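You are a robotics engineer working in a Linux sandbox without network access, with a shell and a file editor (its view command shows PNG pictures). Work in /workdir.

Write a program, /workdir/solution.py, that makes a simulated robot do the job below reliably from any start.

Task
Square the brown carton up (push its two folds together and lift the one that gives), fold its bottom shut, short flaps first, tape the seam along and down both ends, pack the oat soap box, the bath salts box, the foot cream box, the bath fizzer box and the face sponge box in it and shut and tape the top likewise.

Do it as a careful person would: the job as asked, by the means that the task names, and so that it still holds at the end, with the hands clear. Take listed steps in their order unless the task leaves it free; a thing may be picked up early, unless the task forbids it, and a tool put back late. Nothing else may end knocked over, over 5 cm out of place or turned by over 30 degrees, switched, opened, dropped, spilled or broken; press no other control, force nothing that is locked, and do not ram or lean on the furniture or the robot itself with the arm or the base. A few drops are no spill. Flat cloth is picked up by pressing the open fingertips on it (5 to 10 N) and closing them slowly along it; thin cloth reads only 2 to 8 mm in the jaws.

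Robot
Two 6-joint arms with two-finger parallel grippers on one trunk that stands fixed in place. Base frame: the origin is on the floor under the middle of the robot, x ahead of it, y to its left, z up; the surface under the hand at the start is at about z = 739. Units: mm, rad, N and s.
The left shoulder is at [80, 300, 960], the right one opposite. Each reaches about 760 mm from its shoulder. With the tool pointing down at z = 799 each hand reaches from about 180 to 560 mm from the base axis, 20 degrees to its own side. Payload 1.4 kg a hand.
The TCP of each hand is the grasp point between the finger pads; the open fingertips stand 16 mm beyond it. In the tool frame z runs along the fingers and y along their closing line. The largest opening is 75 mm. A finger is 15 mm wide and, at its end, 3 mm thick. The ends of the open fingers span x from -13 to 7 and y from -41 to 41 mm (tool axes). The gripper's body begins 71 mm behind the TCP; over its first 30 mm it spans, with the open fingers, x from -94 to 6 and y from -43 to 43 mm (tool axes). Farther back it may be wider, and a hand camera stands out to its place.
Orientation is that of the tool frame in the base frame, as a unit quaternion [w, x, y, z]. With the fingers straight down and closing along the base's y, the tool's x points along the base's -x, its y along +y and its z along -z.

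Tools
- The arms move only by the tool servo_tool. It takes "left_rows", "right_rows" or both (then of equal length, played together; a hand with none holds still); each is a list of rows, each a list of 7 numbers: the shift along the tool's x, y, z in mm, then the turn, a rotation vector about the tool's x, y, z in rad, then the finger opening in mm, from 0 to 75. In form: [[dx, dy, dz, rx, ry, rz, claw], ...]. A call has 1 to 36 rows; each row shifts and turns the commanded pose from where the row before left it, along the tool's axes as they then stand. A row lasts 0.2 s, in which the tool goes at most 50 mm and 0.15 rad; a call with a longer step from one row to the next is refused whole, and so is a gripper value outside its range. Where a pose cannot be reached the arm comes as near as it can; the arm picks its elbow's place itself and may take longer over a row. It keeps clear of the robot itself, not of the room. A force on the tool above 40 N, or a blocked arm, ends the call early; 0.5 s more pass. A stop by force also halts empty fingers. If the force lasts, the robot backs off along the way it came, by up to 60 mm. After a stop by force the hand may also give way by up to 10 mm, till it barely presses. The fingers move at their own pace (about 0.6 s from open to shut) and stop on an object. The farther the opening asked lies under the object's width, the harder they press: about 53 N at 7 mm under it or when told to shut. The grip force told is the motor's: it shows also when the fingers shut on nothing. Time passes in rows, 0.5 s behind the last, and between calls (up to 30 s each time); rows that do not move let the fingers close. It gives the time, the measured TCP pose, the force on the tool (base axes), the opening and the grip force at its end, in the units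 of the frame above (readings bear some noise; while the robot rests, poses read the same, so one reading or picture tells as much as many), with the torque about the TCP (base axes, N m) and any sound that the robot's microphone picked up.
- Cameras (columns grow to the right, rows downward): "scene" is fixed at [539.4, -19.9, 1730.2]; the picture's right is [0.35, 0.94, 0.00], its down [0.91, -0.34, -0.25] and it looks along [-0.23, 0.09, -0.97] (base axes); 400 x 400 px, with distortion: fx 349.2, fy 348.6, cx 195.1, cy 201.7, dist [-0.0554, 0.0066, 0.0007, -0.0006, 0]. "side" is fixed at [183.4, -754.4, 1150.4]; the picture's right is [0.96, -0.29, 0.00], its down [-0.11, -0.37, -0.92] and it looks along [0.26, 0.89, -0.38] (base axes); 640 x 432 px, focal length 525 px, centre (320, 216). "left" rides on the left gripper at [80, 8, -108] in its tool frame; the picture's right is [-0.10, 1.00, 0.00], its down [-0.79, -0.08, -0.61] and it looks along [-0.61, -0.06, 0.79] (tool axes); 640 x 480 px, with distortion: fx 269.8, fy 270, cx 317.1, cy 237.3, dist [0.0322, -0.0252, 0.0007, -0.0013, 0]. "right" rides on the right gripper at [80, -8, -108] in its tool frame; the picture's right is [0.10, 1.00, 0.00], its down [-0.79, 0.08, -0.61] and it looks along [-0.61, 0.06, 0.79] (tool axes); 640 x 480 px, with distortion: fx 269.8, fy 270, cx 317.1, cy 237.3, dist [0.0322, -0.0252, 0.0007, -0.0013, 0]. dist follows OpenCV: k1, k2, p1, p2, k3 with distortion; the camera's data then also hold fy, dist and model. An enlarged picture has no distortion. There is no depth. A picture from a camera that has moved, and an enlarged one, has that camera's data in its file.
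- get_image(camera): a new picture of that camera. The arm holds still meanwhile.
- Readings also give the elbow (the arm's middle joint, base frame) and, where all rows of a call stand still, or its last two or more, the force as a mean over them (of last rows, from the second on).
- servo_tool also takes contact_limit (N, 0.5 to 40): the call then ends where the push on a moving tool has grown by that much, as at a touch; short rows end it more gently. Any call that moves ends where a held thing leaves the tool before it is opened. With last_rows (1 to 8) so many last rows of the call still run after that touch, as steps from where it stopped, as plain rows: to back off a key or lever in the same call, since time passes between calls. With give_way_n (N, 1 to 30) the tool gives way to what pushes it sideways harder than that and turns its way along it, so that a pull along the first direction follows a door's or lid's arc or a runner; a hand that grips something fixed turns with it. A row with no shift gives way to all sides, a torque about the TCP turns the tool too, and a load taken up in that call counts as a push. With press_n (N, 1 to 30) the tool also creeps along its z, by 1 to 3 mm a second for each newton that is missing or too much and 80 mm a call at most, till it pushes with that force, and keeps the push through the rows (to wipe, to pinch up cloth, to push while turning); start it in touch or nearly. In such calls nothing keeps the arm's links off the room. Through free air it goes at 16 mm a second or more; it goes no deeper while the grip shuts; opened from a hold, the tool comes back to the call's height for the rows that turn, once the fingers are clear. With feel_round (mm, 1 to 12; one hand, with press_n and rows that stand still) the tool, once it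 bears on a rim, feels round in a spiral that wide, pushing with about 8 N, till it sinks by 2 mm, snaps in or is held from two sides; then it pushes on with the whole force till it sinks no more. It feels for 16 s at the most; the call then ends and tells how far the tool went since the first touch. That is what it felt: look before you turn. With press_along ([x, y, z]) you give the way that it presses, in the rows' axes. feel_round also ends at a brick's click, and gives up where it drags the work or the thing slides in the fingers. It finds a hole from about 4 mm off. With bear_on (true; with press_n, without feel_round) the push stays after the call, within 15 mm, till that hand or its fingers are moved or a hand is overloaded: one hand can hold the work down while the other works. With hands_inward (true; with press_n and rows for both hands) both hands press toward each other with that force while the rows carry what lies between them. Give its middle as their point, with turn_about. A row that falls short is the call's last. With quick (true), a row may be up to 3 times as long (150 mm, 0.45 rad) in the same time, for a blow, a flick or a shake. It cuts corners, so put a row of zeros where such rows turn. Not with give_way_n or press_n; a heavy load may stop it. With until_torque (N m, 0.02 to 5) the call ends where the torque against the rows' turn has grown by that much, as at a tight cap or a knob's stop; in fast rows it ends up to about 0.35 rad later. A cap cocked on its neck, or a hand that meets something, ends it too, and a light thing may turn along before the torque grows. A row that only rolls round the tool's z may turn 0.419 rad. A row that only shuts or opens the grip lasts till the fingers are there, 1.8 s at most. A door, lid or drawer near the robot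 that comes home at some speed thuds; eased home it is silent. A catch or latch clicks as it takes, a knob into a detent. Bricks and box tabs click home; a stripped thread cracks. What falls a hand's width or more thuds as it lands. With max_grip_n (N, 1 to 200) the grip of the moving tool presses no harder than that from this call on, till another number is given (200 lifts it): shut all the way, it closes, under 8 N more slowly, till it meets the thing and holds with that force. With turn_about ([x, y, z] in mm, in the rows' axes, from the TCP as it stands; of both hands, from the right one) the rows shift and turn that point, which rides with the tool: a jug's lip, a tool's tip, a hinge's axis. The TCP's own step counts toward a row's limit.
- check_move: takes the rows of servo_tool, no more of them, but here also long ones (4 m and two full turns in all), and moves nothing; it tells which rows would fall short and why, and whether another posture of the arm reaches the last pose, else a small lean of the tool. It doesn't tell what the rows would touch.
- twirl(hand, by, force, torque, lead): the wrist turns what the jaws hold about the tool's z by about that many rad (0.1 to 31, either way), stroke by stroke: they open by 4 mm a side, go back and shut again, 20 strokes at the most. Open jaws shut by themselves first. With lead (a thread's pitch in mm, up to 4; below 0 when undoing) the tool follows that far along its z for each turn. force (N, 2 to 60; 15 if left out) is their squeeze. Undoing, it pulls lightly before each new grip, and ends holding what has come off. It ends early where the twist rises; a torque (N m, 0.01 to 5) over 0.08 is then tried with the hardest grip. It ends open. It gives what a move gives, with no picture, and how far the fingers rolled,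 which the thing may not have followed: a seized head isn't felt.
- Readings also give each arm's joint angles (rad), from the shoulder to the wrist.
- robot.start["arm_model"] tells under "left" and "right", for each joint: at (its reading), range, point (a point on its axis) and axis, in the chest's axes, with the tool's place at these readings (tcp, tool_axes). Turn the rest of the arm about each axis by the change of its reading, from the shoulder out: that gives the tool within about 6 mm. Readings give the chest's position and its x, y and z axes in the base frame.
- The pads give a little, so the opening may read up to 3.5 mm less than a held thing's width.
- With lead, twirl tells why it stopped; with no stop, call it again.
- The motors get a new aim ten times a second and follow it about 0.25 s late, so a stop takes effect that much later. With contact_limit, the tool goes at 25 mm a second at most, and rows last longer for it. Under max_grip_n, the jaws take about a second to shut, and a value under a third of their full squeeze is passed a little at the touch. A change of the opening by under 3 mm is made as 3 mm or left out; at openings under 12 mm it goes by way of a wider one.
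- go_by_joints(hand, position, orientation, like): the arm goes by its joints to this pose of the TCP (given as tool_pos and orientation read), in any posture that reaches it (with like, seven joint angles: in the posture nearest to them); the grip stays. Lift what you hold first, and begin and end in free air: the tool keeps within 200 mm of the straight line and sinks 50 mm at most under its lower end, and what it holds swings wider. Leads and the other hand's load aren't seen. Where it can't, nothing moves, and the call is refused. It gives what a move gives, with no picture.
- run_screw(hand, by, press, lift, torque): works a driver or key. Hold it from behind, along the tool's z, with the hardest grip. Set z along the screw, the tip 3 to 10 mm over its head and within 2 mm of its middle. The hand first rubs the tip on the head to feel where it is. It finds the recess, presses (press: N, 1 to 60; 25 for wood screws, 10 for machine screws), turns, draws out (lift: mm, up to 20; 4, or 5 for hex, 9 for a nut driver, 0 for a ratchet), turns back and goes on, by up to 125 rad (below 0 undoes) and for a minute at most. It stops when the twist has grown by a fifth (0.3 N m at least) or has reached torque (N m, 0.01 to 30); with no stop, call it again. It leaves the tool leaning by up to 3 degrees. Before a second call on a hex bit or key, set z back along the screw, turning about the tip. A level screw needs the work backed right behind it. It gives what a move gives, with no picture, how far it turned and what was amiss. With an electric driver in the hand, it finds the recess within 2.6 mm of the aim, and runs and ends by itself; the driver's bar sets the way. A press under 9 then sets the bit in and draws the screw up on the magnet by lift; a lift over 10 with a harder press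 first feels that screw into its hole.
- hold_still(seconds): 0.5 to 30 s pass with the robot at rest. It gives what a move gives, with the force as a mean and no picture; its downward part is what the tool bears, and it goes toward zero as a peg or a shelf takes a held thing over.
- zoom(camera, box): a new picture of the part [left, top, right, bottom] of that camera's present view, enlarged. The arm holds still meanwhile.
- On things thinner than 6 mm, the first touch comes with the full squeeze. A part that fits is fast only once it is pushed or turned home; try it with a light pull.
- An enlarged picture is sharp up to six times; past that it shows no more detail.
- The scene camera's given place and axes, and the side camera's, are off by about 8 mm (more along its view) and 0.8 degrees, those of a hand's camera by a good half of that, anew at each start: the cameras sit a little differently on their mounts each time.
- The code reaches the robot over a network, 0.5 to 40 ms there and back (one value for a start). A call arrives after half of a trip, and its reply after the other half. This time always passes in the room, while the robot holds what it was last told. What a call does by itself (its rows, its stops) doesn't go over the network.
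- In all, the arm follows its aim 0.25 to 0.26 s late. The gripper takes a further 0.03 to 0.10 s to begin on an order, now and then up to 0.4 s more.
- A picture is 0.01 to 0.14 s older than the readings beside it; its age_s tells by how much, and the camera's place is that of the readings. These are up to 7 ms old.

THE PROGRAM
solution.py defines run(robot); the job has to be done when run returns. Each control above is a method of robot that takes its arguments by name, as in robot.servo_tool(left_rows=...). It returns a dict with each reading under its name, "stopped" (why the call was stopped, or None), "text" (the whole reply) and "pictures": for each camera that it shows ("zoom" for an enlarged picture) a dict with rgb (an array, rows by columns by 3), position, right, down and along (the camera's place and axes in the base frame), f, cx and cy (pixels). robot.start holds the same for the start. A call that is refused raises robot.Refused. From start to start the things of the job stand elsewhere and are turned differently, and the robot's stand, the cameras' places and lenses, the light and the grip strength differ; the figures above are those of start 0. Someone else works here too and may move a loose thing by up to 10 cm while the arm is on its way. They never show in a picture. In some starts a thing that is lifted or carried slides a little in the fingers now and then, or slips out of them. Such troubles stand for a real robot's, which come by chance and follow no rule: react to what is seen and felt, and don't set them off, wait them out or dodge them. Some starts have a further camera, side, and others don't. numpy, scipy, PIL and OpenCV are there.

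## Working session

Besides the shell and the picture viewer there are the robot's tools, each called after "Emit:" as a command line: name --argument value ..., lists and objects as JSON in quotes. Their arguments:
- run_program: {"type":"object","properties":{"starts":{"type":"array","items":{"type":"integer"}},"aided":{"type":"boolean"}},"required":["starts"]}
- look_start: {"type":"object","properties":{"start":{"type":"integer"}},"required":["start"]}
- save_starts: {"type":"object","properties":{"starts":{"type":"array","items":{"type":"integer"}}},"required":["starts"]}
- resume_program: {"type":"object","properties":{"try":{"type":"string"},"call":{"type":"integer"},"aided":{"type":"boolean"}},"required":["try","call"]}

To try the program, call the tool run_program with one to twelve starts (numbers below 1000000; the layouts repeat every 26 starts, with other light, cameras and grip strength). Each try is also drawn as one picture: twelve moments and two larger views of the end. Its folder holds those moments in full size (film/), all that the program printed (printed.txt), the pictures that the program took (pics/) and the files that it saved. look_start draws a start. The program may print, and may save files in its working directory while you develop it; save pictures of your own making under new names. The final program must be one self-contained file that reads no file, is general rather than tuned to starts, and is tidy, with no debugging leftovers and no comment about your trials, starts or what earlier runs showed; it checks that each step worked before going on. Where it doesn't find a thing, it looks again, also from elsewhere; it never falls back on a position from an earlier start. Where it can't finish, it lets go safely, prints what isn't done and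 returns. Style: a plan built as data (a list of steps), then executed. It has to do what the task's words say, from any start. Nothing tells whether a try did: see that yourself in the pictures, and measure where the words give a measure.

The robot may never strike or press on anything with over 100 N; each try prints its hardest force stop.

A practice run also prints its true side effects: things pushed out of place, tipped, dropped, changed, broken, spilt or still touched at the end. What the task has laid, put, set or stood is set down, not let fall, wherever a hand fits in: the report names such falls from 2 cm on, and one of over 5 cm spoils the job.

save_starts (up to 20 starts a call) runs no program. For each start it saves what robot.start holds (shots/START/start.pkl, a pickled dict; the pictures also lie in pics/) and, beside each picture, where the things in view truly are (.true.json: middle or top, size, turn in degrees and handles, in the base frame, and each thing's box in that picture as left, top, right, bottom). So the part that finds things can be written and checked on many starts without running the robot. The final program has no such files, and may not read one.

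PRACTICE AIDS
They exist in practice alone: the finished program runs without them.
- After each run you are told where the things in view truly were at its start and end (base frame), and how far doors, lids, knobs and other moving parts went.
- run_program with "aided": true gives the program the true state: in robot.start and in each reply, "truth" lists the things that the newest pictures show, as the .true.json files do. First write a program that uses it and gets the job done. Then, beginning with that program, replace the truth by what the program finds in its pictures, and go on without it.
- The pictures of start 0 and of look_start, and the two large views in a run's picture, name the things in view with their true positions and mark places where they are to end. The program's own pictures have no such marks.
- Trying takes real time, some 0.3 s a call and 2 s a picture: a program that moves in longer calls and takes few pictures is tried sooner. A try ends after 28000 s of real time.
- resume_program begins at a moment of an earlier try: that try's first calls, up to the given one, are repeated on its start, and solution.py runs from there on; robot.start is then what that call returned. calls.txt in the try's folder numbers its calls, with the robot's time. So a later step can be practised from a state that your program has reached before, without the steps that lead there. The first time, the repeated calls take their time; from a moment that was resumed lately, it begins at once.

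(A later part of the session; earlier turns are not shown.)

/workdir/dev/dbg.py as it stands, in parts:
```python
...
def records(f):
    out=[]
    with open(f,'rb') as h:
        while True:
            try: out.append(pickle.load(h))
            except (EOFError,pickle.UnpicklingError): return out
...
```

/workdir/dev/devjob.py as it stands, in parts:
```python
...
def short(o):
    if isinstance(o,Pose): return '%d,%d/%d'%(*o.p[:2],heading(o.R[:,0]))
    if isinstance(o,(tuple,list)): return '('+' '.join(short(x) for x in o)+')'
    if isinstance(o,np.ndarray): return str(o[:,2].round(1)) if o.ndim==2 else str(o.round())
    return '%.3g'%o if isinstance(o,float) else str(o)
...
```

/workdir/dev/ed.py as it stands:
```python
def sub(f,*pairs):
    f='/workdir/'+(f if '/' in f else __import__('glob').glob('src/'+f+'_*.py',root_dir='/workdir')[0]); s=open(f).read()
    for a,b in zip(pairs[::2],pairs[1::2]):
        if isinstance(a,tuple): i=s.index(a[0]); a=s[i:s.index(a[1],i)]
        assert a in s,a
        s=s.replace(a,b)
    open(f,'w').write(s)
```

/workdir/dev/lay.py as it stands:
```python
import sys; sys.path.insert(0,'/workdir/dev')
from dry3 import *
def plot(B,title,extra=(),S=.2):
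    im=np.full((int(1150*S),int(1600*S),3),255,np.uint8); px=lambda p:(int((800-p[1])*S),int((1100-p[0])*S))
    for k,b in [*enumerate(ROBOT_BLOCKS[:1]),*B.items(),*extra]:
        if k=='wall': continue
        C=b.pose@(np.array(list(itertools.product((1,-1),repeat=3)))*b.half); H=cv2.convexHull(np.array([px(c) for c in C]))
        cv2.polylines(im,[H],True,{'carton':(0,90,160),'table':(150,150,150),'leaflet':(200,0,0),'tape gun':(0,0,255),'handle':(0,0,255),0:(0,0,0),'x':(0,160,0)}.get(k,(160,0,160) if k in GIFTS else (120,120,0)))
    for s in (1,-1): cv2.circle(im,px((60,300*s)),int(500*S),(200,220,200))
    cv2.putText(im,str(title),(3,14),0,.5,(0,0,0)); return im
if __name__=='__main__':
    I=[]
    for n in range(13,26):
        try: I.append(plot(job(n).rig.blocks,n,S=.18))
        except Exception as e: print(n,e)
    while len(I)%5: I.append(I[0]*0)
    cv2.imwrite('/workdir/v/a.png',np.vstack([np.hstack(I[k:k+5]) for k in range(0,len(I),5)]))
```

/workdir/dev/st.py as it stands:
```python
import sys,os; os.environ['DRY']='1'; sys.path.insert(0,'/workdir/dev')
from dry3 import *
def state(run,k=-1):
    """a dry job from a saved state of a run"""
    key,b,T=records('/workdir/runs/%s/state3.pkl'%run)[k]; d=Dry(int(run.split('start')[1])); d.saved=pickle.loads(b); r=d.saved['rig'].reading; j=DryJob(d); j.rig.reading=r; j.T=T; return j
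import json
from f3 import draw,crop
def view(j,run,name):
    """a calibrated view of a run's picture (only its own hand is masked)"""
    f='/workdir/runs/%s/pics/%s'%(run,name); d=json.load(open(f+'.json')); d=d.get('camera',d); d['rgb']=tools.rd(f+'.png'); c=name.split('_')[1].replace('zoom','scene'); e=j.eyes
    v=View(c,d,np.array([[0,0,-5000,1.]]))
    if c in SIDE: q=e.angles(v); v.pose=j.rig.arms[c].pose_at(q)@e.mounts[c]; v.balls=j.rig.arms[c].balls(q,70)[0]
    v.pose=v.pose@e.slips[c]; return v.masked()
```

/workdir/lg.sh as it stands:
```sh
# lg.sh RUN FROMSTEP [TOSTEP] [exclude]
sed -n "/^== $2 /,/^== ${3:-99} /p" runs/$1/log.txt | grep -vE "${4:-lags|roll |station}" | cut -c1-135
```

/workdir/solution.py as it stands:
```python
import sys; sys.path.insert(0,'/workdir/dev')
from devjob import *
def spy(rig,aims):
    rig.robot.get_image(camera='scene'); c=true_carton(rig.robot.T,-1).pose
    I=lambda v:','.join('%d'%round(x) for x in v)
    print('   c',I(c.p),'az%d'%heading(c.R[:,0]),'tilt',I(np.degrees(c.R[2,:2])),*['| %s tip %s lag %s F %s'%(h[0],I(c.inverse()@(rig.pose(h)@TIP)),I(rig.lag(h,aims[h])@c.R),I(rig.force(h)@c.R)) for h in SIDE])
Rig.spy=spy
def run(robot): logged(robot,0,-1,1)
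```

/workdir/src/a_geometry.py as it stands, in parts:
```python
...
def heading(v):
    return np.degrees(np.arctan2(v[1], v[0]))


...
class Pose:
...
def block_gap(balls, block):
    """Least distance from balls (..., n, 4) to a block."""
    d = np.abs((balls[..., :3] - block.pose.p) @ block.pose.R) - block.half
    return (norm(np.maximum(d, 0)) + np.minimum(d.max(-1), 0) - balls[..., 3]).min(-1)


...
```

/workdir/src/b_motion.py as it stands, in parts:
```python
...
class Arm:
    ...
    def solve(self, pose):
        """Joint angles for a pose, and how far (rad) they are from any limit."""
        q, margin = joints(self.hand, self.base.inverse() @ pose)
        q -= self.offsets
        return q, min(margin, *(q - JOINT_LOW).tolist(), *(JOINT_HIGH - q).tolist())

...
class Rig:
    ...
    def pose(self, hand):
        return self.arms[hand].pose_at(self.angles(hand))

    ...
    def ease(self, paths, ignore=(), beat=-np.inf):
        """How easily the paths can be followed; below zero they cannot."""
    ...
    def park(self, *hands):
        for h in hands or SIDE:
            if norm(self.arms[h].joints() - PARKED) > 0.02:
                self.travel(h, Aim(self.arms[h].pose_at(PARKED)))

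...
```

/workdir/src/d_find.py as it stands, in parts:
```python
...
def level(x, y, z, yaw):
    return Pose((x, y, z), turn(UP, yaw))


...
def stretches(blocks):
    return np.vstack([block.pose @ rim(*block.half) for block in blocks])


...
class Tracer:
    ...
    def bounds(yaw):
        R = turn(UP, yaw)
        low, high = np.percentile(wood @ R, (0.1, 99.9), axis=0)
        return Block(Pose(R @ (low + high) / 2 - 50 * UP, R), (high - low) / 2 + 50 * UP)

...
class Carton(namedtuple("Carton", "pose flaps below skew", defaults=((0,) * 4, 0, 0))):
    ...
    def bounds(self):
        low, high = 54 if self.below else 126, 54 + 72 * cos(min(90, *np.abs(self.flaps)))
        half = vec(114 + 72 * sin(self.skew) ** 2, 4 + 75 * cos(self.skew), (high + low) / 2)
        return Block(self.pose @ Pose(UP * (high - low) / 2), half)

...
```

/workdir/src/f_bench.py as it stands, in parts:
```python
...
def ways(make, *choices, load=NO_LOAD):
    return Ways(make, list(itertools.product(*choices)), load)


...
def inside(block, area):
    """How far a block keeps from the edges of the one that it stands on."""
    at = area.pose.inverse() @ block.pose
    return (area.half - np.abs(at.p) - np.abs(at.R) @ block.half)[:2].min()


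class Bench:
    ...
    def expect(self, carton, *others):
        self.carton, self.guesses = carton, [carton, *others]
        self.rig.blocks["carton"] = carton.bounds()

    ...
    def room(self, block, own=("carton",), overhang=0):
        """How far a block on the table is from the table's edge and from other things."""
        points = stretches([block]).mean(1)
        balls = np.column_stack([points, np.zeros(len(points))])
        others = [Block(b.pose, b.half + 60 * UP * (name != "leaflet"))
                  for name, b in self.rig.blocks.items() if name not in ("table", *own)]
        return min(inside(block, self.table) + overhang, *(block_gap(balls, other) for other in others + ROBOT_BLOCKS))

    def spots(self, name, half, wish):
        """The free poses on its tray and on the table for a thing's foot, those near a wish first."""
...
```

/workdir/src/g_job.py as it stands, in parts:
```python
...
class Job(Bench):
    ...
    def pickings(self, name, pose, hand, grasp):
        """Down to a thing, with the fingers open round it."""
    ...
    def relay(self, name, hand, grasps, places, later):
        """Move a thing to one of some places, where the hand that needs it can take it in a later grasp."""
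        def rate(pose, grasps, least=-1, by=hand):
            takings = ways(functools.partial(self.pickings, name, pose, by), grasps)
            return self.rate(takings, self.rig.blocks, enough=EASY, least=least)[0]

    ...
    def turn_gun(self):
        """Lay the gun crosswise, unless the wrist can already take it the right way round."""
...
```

View /workdir/v/a.png

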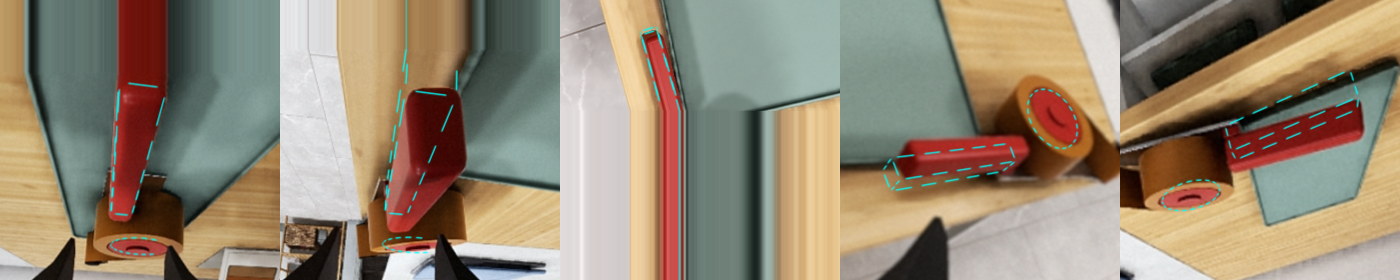

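```bash
cd /workdir && cat > /tmp/e.py <<'E'
import sys; sys.path.insert(0,'/workdir/dev')
from ed import sub
sub('e','''def gun_grasp(lean, flip):''','''def gun_blocks(gun):
    return {"tape gun": Block(gun @ Pose((-75, 51, 0)), vec(87, 64, 29)),
            "handle": Block(gun @ Pose(HANDLE), vec(63, 11, 16))}


def gun_grasp(lean, flip):''')
sub('f',('            blocks[name] = Block(pose @ Pose((-75','\n    def see_packed'),'''            blocks.update(gun_blocks(pose))
''')
sub('g',('        as_it_lies = ways(','    def return_gun'),'''        def has_room(gun):
            (head, handle), own = gun_blocks(gun).values(), ("tape gun", "handle", "tape tray")
            return min(self.room(head, own), self.room(handle, own, 200)) > 22

        as_it_lies = ways(lambda: self.pickings("tape gun", self.gun, "right", TAPING_GRASP))
        if self.rate(as_it_lies, self.rig.blocks)[0] < -0.12:
            guns = (hub @ Pose(-HUB * (1, 1, 0)) for hub in self.spots("tape gun", vec(42, 42, 29), self.gun @ HUB))
            self.relay("tape gun", "right", GUN_GRASPS, filter(has_room, guns), [TAPING_GRASP])

''')
E
python3 /tmp/e.py; grep -h -B2 "^  relay" runs/088_start10/log.txt runs/089_start{17,19}/log.txt | grep -A2 "^  station" | cut -c1-100; cat > /tmp/a.py <<'E'
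import sys; sys.path.insert(0,'/workdir/dev')
from st import *
from lay import plot
I=[]
for run in ['088_start10','089_start17','089_start19','089_start23']:
    j=state(run,6)
    R=[r for r in records('/workdir/runs/%s/views.pkl'%run) if r[0]=='tape gun']
    j.expect(R[1][3]); j.rig.park()
    try: j.turn_gun()
    except Failed as e: print(e)
    I.append(plot(j.rig.blocks,run,S=.3)[40:,80:420])
cv2.imwrite('/workdir/v/a.png',np.hstack(I))
E
python3 /tmp/a.py | grep -v grip
```

```text
  station 0.25 (485 41.8 157 0) 
  steadying the carton 0.29 ([-0.5  0.5 -0.7] 50) 
  relay 0.22 (0.735 678,-104/68 [ 0.5  0.  -0.9]) 
--
  station 0.08 (520 41.1 153 0) 
  steadying the carton 0.45 ([-0.6  0.6 -0.5] 90) 
  relay -0.00 (0.4 699,-449/-57 [ 0.7  0.  -0.7]) 
--
  station 0.22 (490 8.44 160 0) 
  steadying the carton 0.35 ([-0.3  0.7 -0.7] 90) 
  relay 0.01 (0.602 738,-139/62 [ 0.5  0.  -0.9]) 
  relay 0.10 (0.735 701,-94/68 [ 0.5  0.  -0.9]) cpu1
the arm has no room for moving the tape gun
  relay 0.01 (0.602 738,-139/62 [ 0.5  0.  -0.9]) cpu1
  relay -0.19 (0.453 761,-76/56 [ 0.7  0.  -0.7]) cpu1
```

View /workdir/v/a.png

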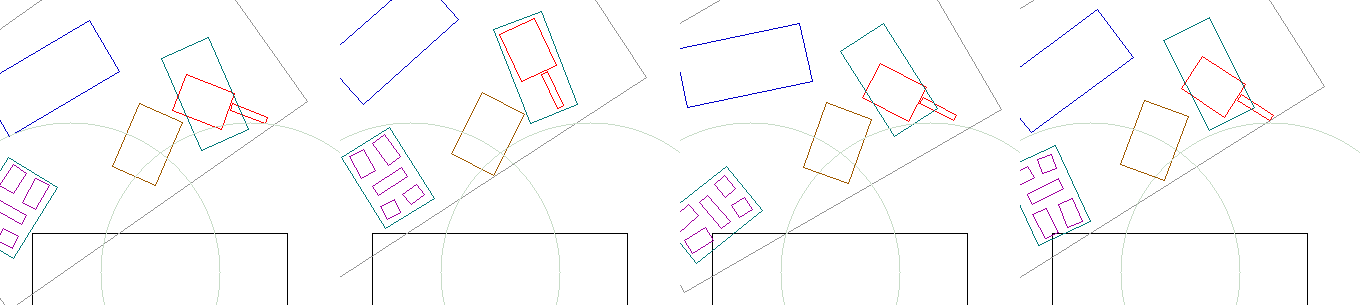

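```bash
cd /workdir && cat > /tmp/a.py <<'E'
import sys; sys.path.insert(0,'/workdir/dev')
from st import *
for run in ['089_start17','089_start23','089_start19']:
    j=state(run,6); B=j.rig.blocks; tray=B['tape tray']
    R=[r for r in records('/workdir/runs/%s/views.pkl'%run) if r[0]=='tape gun']; cb=R[1][3].bounds()
    B.pop('carton'); own=("tape gun","handle","tape tray"); print(run,'tray',short(tray.pose),'table',short(j.table.pose),j.table.half.round(),'carton',short(cb.pose))
    for lean in (8,20):
      out=[]; G=gun_grasp(lean,-1)
      for x in range(450,760,15):
       for y in range(-450,100,15):
        foot=Block(level(x,y,j.height+29,heading(tray.pose.R[:,0])),vec(42,42,29)); on=inside(foot,tray)
        if on<8 and j.room(foot,own[:2])<10: continue
        for yaw in list(range(40,141,5))+list(range(-120,-20,5)):
            gun=level(x,y,j.height+29+6*(on>0),yaw)@Pose(-HUB*(1,1,0))
            if j.rig.arms['right'].solve(gun@G)[1]<-0.1: continue
            head,handle=gun_blocks(gun).values()
            if j.room(head,own)<20: continue
            e=j.rig.ease(j.pickings('tape gun',gun,'right',G),(*B,'other arm'))
            gap=min(block_gap(np.column_stack([P:=stretches([b]).mean(1),0*P[:,0]]),cb) for b in (head,handle))
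            out.append((round(e,2),x,y,yaw,int(on),int(gap)))
      for f,n in ((lambda o:o[4]>0 and o[3]>0,'tray+'),(lambda o:o[4]>0 and o[3]>0 and o[5]>20,'tray+ free'),(lambda o:o[4]>0 and o[3]<0,'tray-'),(lambda o:o[4]<0 and o[2]<-200,'right'),(lambda o:o[4]<0 and o[2]>-200,'left')):
        print('  ',lean,n,sorted(filter(f,out))[::-1][:3])
E
python3 /tmp/a.py | sed 's/np.float64//g'
```

```text
089_start17 tray 742,-119/111 table 704,236/33 [393. 611.  50.] carton 520,41/153
   8 tray+ [(0.0, 630, -150, 65, 9, 11), (-0.03, 645, -180, 60, 12, 45), (-0.03, 630, -135, 65, 14, 4)]
   8 tray+ free [(-0.03, 645, -180, 60, 12, 45), (-0.06, 645, -165, 60, 17, 38), (-0.08, 660, -165, 60, 30, 51)]
   8 tray- [(0.16, 630, -150, -45, 9, -1), (0.12, 645, -165, -45, 17, 5), (0.1, 630, -135, -45, 14, -14)]
   8 right [(-0.04, 705, -285, -50, -97, 71), (-0.07, 705, -300, -50, -111, 86), (-0.09, 705, -300, -55, -111, 74)]
   8 left [(0.28, 540, -30, -35, -114, -58), (0.26, 495, 45, -25, -200, -34), (0.25, 525, 0, -30, -147, -58)]
   20 tray+ [(0.07, 645, -165, 65, 17, 31), (0.06, 630, -135, 70, 14, -4), (0.05, 645, -180, 65, 12, 38)]
   20 tray+ free [(0.07, 645, -165, 65, 17, 31), (0.05, 645, -180, 65, 12, 38), (0.04, 645, -150, 65, 23, 25)]
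   20 tray- [(0.21, 630, -150, -45, 9, -1), (0.19, 630, -135, -45, 14, -14), (0.17, 645, -150, -45, 23, -8)]
   20 right [(0.05, 705, -300, -55, -111, 74), (0.02, 705, -285, -55, -97, 59), (-0.01, 720, -285, -50, -102, 70)]
   20 left [(0.34, 540, -30, -35, -114, -58), (0.32, 495, 45, -25, -200, -34), (0.31, 525, 0, -30, -147, -58)]
089_start23 tray 720,-97/116 table 680,231/32 [381. 602.  50.] carton 498,84/159
   8 tray+ [(0.04, 600, -120, 70, 8, -3), (0.02, 615, -120, 70, 14, 10), (0.02, 615, -135, 70, 14, 16)]
   8 tray+ free [(0.01, 630, -165, 65, 14, 50), (0.0, 630, -150, 65, 21, 44), (-0.03, 630, -135, 65, 28, 37)]
   8 tray- [(0.22, 600, -120, -45, 8, 13), (0.2, 615, -135, -45, 14, 22), (0.16, 630, -150, -45, 21, 30)]
   8 right [(0.07, 675, -285, -55, -103, 113), (0.01, 690, -300, -55, -123, 126), (-0.01, 690, -270, -50, -96, 108)]
   8 left [(0.31, 525, -15, -35, -119, -58), (0.3, 525, -30, -35, -106, -48), (0.29, 525, -30, -40, -106, -48)]
   20 tray+ [(0.13, 600, -120, 75, 8, -13), (0.11, 615, -135, 70, 14, 16), (0.08, 615, -120, 70, 14, 10)]
   20 tray+ free [(0.07, 630, -165, 65, 14, 50), (0.06, 630, -120, 70, 21, 24), (0.05, 645, -165, 65, 17, 64)]
   20 tray- [(0.29, 600, -120, -45, 8, 13), (0.26, 615, -135, -45, 14, 22), (0.22, 615, -120, -45, 14, 8)]
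   20 right [(0.12, 675, -285, -55, -103, 113), (0.11, 690, -285, -55, -109, 111), (0.08, 690, -270, -55, -96, 96)]
   20 left [(0.37, 525, -30, -35, -106, -48), (0.36, 510, 15, -30, -153, -58), (0.35, 525, -15, -35, -119, -58)]
089_start19 tray 699,-164/122 table 637,185/29 [394. 610.  50.] carton 489,8/159
   8 tray+ [(0.17, 600, -210, 65, 16, 17), (0.17, 600, -225, 65, 8, 23), (0.13, 615, -240, 60, 13, 52)]
   8 tray+ free [(0.17, 600, -225, 65, 8, 23), (0.13, 615, -240, 60, 13, 52), (0.1, 615, -195, 65, 23, 25)]
   8 tray- [(0.29, 600, -225, -60, 8, -6), (0.27, 600, -195, -55, 15, -20), (0.25, 615, -240, -60, 13, 2)]
   8 right [(0.07, 630, -375, 45, -97, 181), (0.06, 630, -405, 40, -123, 215), (0.05, 615, -390, 40, -102, 195)]
   8 left [((0.53), 495, -120, -55, -103, -37), ((0.53), 480, -90, -50, -137, -53), ((0.53), 480, -105, -55, -124, -46)]
   20 tray+ [(0.25, 600, -225, 65, 8, 23), (0.22, 600, -210, 65, 16, 17), (0.2, 615, -210, 65, 29, 30)]
   20 tray+ free [(0.25, 600, -225, 65, 8, 23), (0.2, 615, -210, 65, 29, 30), (0.18, 615, -195, 65, 23, 25)]
   20 tray- [(0.34, 600, -195, -55, 15, -20), (0.32, 600, -225, -60, 8, -6), (0.31, 600, -210, -55, 16, -6)]
   20 right [(0.16, 630, -390, 45, -110, 193), (0.15, 630, -375, 45, -97, 181), (0.12, 645, -375, 45, -105, 190)]
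   20 left [((0.55), 480, -75, -45, -149, -58), ((0.55), 480, -105, -50, -124, -45), ((0.55), 480, -120, -50, -111, -31)]
```

```bash
cd /workdir && cat > /tmp/e.py <<'E'
import sys; sys.path.insert(0,'/workdir/dev')
from ed import sub
sub('f','for x in (0, -30, 30) for y in range(-100, 101, 25)]','for x in (0, -28, 28) for y in range(-110, 111, 22)]',
'for yaw in range(0, 360, 15):','for yaw in range(0, 360, 15 if name in GIFTS else 5):')
sub('g','vec(42, 42, 29)','vec(25, 25, 29)')
E
python3 /tmp/e.py; cat > /tmp/g.py <<'E'
import sys; sys.path.insert(0,'/workdir/dev')
from st import *
from lay import plot
I=[]
for run in ['088_start10','089_start17','089_start19','089_start23','089_start5']:
    j=state(run,6)
    R=[r for r in records('/workdir/runs/%s/views.pkl'%run) if r[0]=='tape gun']
    j.expect(R[1][3]); j.rig.park()
    try: j.turn_gun()
    except Failed as e: print(e)
    I.append(plot(j.rig.blocks,run,S=.3)[40:,80:420])
cv2.imwrite('/workdir/v/a.png',np.hstack(I))
E
python3 /tmp/g.py | grep -v grip; for s in 0 5 19; do echo "-- $s"; grep -B6 -A7 "slipped from the fingers" runs/089_start$s/log.txt | cut -c1-170; done
```

```text
  relay 0.20 (0.735 683,-143/63 [ 0.5  0.  -0.9]) cpu4
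  relay -0.05 (0.4 743,-96/61 [ 0.7  0.  -0.7]) cpu5
  relay 0.14 (0.602 708,-157/62 [ 0.5  0.  -0.9]) cpu4
  relay 0.02 (0.453 718,-74/66 [ 0.7  0.  -0.7]) cpu5
  relay 0.22 (0.678 671,-258/58 [ 0.5  0.  -0.9]) cpu1
-- 0
  packing the bath salts box 0.18 (12 0 0 0 20) 
   saw bath salts box 403,359 az79 | err 1,-2,1 a-0.2
   saw bath salts box 403,360 az79 | err 1,-1,1 a-0.4
  grip  ([ 0. -1. -1.] 48.9 25.6) 
  load  (-2.5 0.1 1 0.1) 
  >> stopped in row 5 (left hand): the held thing left the tool; the commanded pose is now the measured one
pack the bath salts box: the bath salts box has slipped from the fingers
  tips [219.9 319.9 -14.5] [-288.  -101.7  188.3] [620, 561, 232]
#540 L e[0 0 0] F[0 0 0] w34 R e[0 0 0] F[0 0 0] w75 c[416 -22 792] az36 w89 th87.8 lb90
   saw carton 416,-26 az36 sk-0.9 f1,1,1,1 q56 | err 1,-4,3 a0.3 sk-2.2 f0,1,0,1
   saw bath salts box NOTHING 
   saw bath salts box 397,359 az78 | err -1,0,1 a0.3
  relay 0.25 (0.111 504,262/68 [ 0.4  0.3 -0.9]) 
   saw bath salts box 395,360 az78 | err -3,1,1 a0.2
-- 5
   saw oat soap box 367,252 az29 | err -1,0,2 a-0.3
  packing the oat soap box 0.23 (5 0 180 0 20) 
   saw oat soap box 369,250 az29 | err 1,-2,2 a-0.3
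  grip  ([-2.  1.  0.] 50.2 25.2) 
  load  (-1.7 -0 0.7 -0) 
  >> stopped in row 5 (left hand): the held thing left the tool; the commanded pose is now the measured one
pack the oat soap box: the oat soap box has slipped from the fingers
  tips [164.9 123.4 -31. ] [-380.4  154.3  185.1] [620, 561, 232]
#597 L e[0 0 0] F[-3  0  1] w5 R e[0 0 0] F[ 0  0 -1] w75 c[457  67 787] az69 w90 th89.8 kb90 fb90 lb90 kt1
   saw carton 465,65 az81 sk-0.2 f1,1,0,4 q58 | err 0,0,4 a0.4 sk-0.2 f0,1,0,-99
   saw oat soap box NOTHING 
   saw oat soap box 369,251 az29 | err 0,-1,2 a-0.5
  packing the oat soap box 0.20 (5 0 180 0 20) 
   saw oat soap box 369,252 az29 | err 0,0,2 a-0.1
-- 19
  load  (0 0 0 0) 
   saw tape gun 742,-146 az61 | err 8,3,2 a-0.7
   saw tape gun 745,-143 az62 | err 12,4,2 a0.0
  grip  ([ 1. -1. -2.] 21.8 54.8) 
  load  (2.3 -0.1 0 0.5) 
  >> stopped in row 5 (right hand): the held thing left the tool; the commanded pose is now the measured one
tape the bottom seam along and down both ends: the tape gun has slipped from the fingers
  tips [ 319.6 -172.6  114.3] [-240.2  233.6  -66.9] [620, 503, 232]
#362 L e[0 0 0] F[0 0 2] w75 R e[0 0 0] F[-1  0  0] w0 c[491  10 866] az159 w-89 th89.5 kb46 fb46 lb87 rb87 ft1
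   saw carton 490,9 az159 sk0.5 f90,47,88,48 q62 | err -1,-1,1 a0.7 sk0.5 f87,46,87,46
   saw tape gun 725,-145 az63 | err 5,1,-2 a2.6
  station 0.22 (490 8.93 160 0) 
  steadying the carton 0.35 ([-0.3  0.7 -0.7] 90) 
   saw tape gun 737,-147 az61 | err 10,4,-2 a0.6
```

```bash
cd /workdir && sh lg.sh 089_start19 9 11 'lags' | cut -c1-170 | head -40; sh lg.sh 089_start20 10 11 | cut -c1-170 | head -24
```

```text
== 9 pack the bath salts (1160 s, #574)
  packing the bath salts box 0.21 (12 0 0 0 20) 
   saw bath salts box 235,523 az131 | err 0,2,2 a-0.2
  grip  ([-1. -0. -0.] 48.7 26.7) 
  load  (-0.3 -0.1 -0.1 0) 
  load  (-0.8 -0.4 0.8 2.1) 
  low  [ 0.  0. -1.] 
  bath salts box  0.666 
   saw bath salts box 542,109 az78 | err 0,-1,4 a-0.6
   in: salts [ -1 -38 -26] 0
== 10 pack the oat soap (1193 s, #596)
  relay 0.25 (0.241 387,251/89 [ 0.   0.2 -1. ]) 
   saw oat soap box 163,468 az126 | err 0,1,2 a-0.8
  >> left hand out of reach, approached as far as the arm can: row 4 (row 4: the arm would meet the robot's body; short by 8.0 mm and 0
  >> left hand out of reach, approached as far as the arm can: row 1 (row 1: the arm would meet the robot's body; short by 8.0 mm and 0
pack the oat soap box: the left hand has met something on its way
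  tips [278.3 400.4 -47.3] [-442.1  169.6  170.2] [620, 557, 552, 275, 223]
#601 L e[ 5  3 40] F[0 0 0] w75 R e[ 2 -1  4] F[0 0 0] w75 c[505 118 792] az78 w89 th89.6 
  >> left hand out of reach, approached as far as the arm can: row 18 (row 18: joint 4 at its end (1 is at the shoulder); short by 13.0
   saw carton 503,117 az78 sk-0.5 f0,1,-2,-1 q56 | err -2,-1,4 a-0.2 sk-0.4 f0,1,0,1
   saw oat soap box NOTHING 
   saw oat soap box NOTHING 
   saw oat soap box NOTHING 
   saw oat soap box NOTHING 
pack the oat soap box: the oat soap box is not to be seen
  tips [108.7 282.3 184.5] [-72.6 219.7  95.7] [618, 610]
#633 L e[ 1 -2  0] F[ 0 -1 -1] w75 R e[-2 -1  3] F[-1 -1  0] w75 c[505 119 792] az78 w89 th89.6 kb90 rb90
   saw carton 503,116 az78 sk-0.5 f1,1,-1,-1 q57 | err -2,-2,4 a-0.2 sk-0.4 f0,1,0,1
   saw oat soap box NOTHING 
   saw oat soap box NOTHING 
   saw oat soap box NOTHING 
   saw oat soap box NOTHING 
pack the oat soap box: the oat soap box is not to be seen
  tips [110.6 283.8 183.2] [-73.8 216.3  96.2] [618, 610]
#664 L e[ 0 -1 -2] F[ 0 -1  0] w75 R e[ 1 -4  3] F[ 0 -1  1] w75 c[505 119 792] az78 w89 th89.6 kb90 rb90
   saw carton 503,118 az78 sk-0.1 f2,1,-2,-1 q56 | err -1,-1,4 a0.1 sk-0.4 f0,1,0,1
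   saw oat soap box NOTHING 
   saw oat soap box NOTHING 
   saw oat soap box NOTHING 
   saw oat soap box NOTHING 
== 10 pack the oat soap (1069 s, #490)
  packing the oat soap box 0.10 (0 -8 180 0 20) 
   saw oat soap box 423,101 az15 | err 1,2,1 a1.6
  grip  ([ 0. -1. -2.] 49.9 26) 
  load  (-3 0 0.6 -0) 
  load  (0.8 -0 0.5 0.9) 
pack the oat soap box: the left hand has met something on its way
  tips [11.3  6.6 24.1] [-202.4 -146.4  170.5] [620, 568]
#503 L e[  4 -17  68] F[ 0 -2 23] w50 R e[1 1 1] F[0 0 0] w75 c[391 -81 798] az20 w89 th89.0 kb90 fb90 lb90 kt5
  load  (-0.9 -0.1 0.6 0.9) 
   saw oat soap box 422,104 az17 | err 1,2,1 a1.1
   saw carton 391,-81 az20 sk-1.2 f-1,-2,2,1 q59 | err 0,0,3 a0.3 sk-1.0 f0,-2,0,1
   saw oat soap box NOTHING 
   saw oat soap box 422,102 az15 | err 1,0,1 a-0.1
  packing the oat soap box 0.13 (0 0 180 0 20) 
   saw oat soap box 423,104 az16 | err 2,2,1 a0.7
  grip  ([ 0. -1. -1.] 49.9 24.6) 
  load  (-1.6 -0.1 0.5 0) 
  load  (0.6 -0.3 0.4 1) 
  low  [-0. -0. -1.] 
  oat soap box  0.673 
   saw oat soap box 383,-58 az20 | err 1,0,3 a-0.2
   in: soap [  0  20 -29] 0 salts [  4 -42 -26] 0
== 11 make room between them (1175 s, #557)
```

```bash
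cd /workdir && ls && wc -l src/*.py && cat go.sh && cat dry.sh && cat at.sh lg.sh
```

```text
__pycache__
at.sh
cal
dev
dry.sh
dsum.sh
go.sh
last.sh
lg.sh
old
pics
runs
shots
solution.py
src
start0
tools.py
v
   207 src/a_geometry.py
   327 src/b_motion.py
   227 src/c_vision.py
   428 src/d_find.py
   262 src/e_paths.py
   256 src/f_bench.py
   670 src/g_job.py
  2377 total
cat > /workdir/solution.py <<F
import sys; sys.path.insert(0,'/workdir/dev')
from devjob import *
def run(robot): logged(robot,$1)
F
# dry.sh A B [first last]
A=$1; B=$2; shift; shift
python3 dev/dry3.py $A $@ > /tmp/dA.txt 2>&1 & python3 dev/dry3.py $B $@ > /tmp/dB.txt 2>&1; wait
cat /tmp/dA.txt /tmp/dB.txt | python3 -c "
import sys,re
st='';n=0
for l in sys.stdin:
    l=l.rstrip()
    if l.startswith('=='): st=l.split()[1]; t=l
    if 'slide ' in l: n+=1
    if l.startswith('##'): print('slides',n,'\n'+l,end=' '); n=0; continue
    m=re.match(r'  ([a-z ]+) (-?\d\.\d\d) ',l)
    if l.startswith('  !') or (m and float(m[2])<0.03 and m[1]!='station') or not l.startswith(('  ','==')) or 'File' in l: print('[%s]'%st,re.sub(r' cpu\d+','',l).strip()[:100],end='; ')
"
# at.sh RUN STEP : call number to resume from
t=$(grep "^== $2 " runs/$1/log.txt | sed 's/.*(\([0-9]*\) s.*/\1/'); awk -v t=$t '$4=="hold_still" && $2>t-1.2 && $2<t+1.2 {n=$1} END {print n}' runs/$1/calls.txt
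# lg.sh RUN FROMSTEP [TOSTEP] [exclude]
sed -n "/^== $2 /,/^== ${3:-99} /p" runs/$1/log.txt | grep -vE "${4:-lags|roll |station}" | cut -c1-135
```

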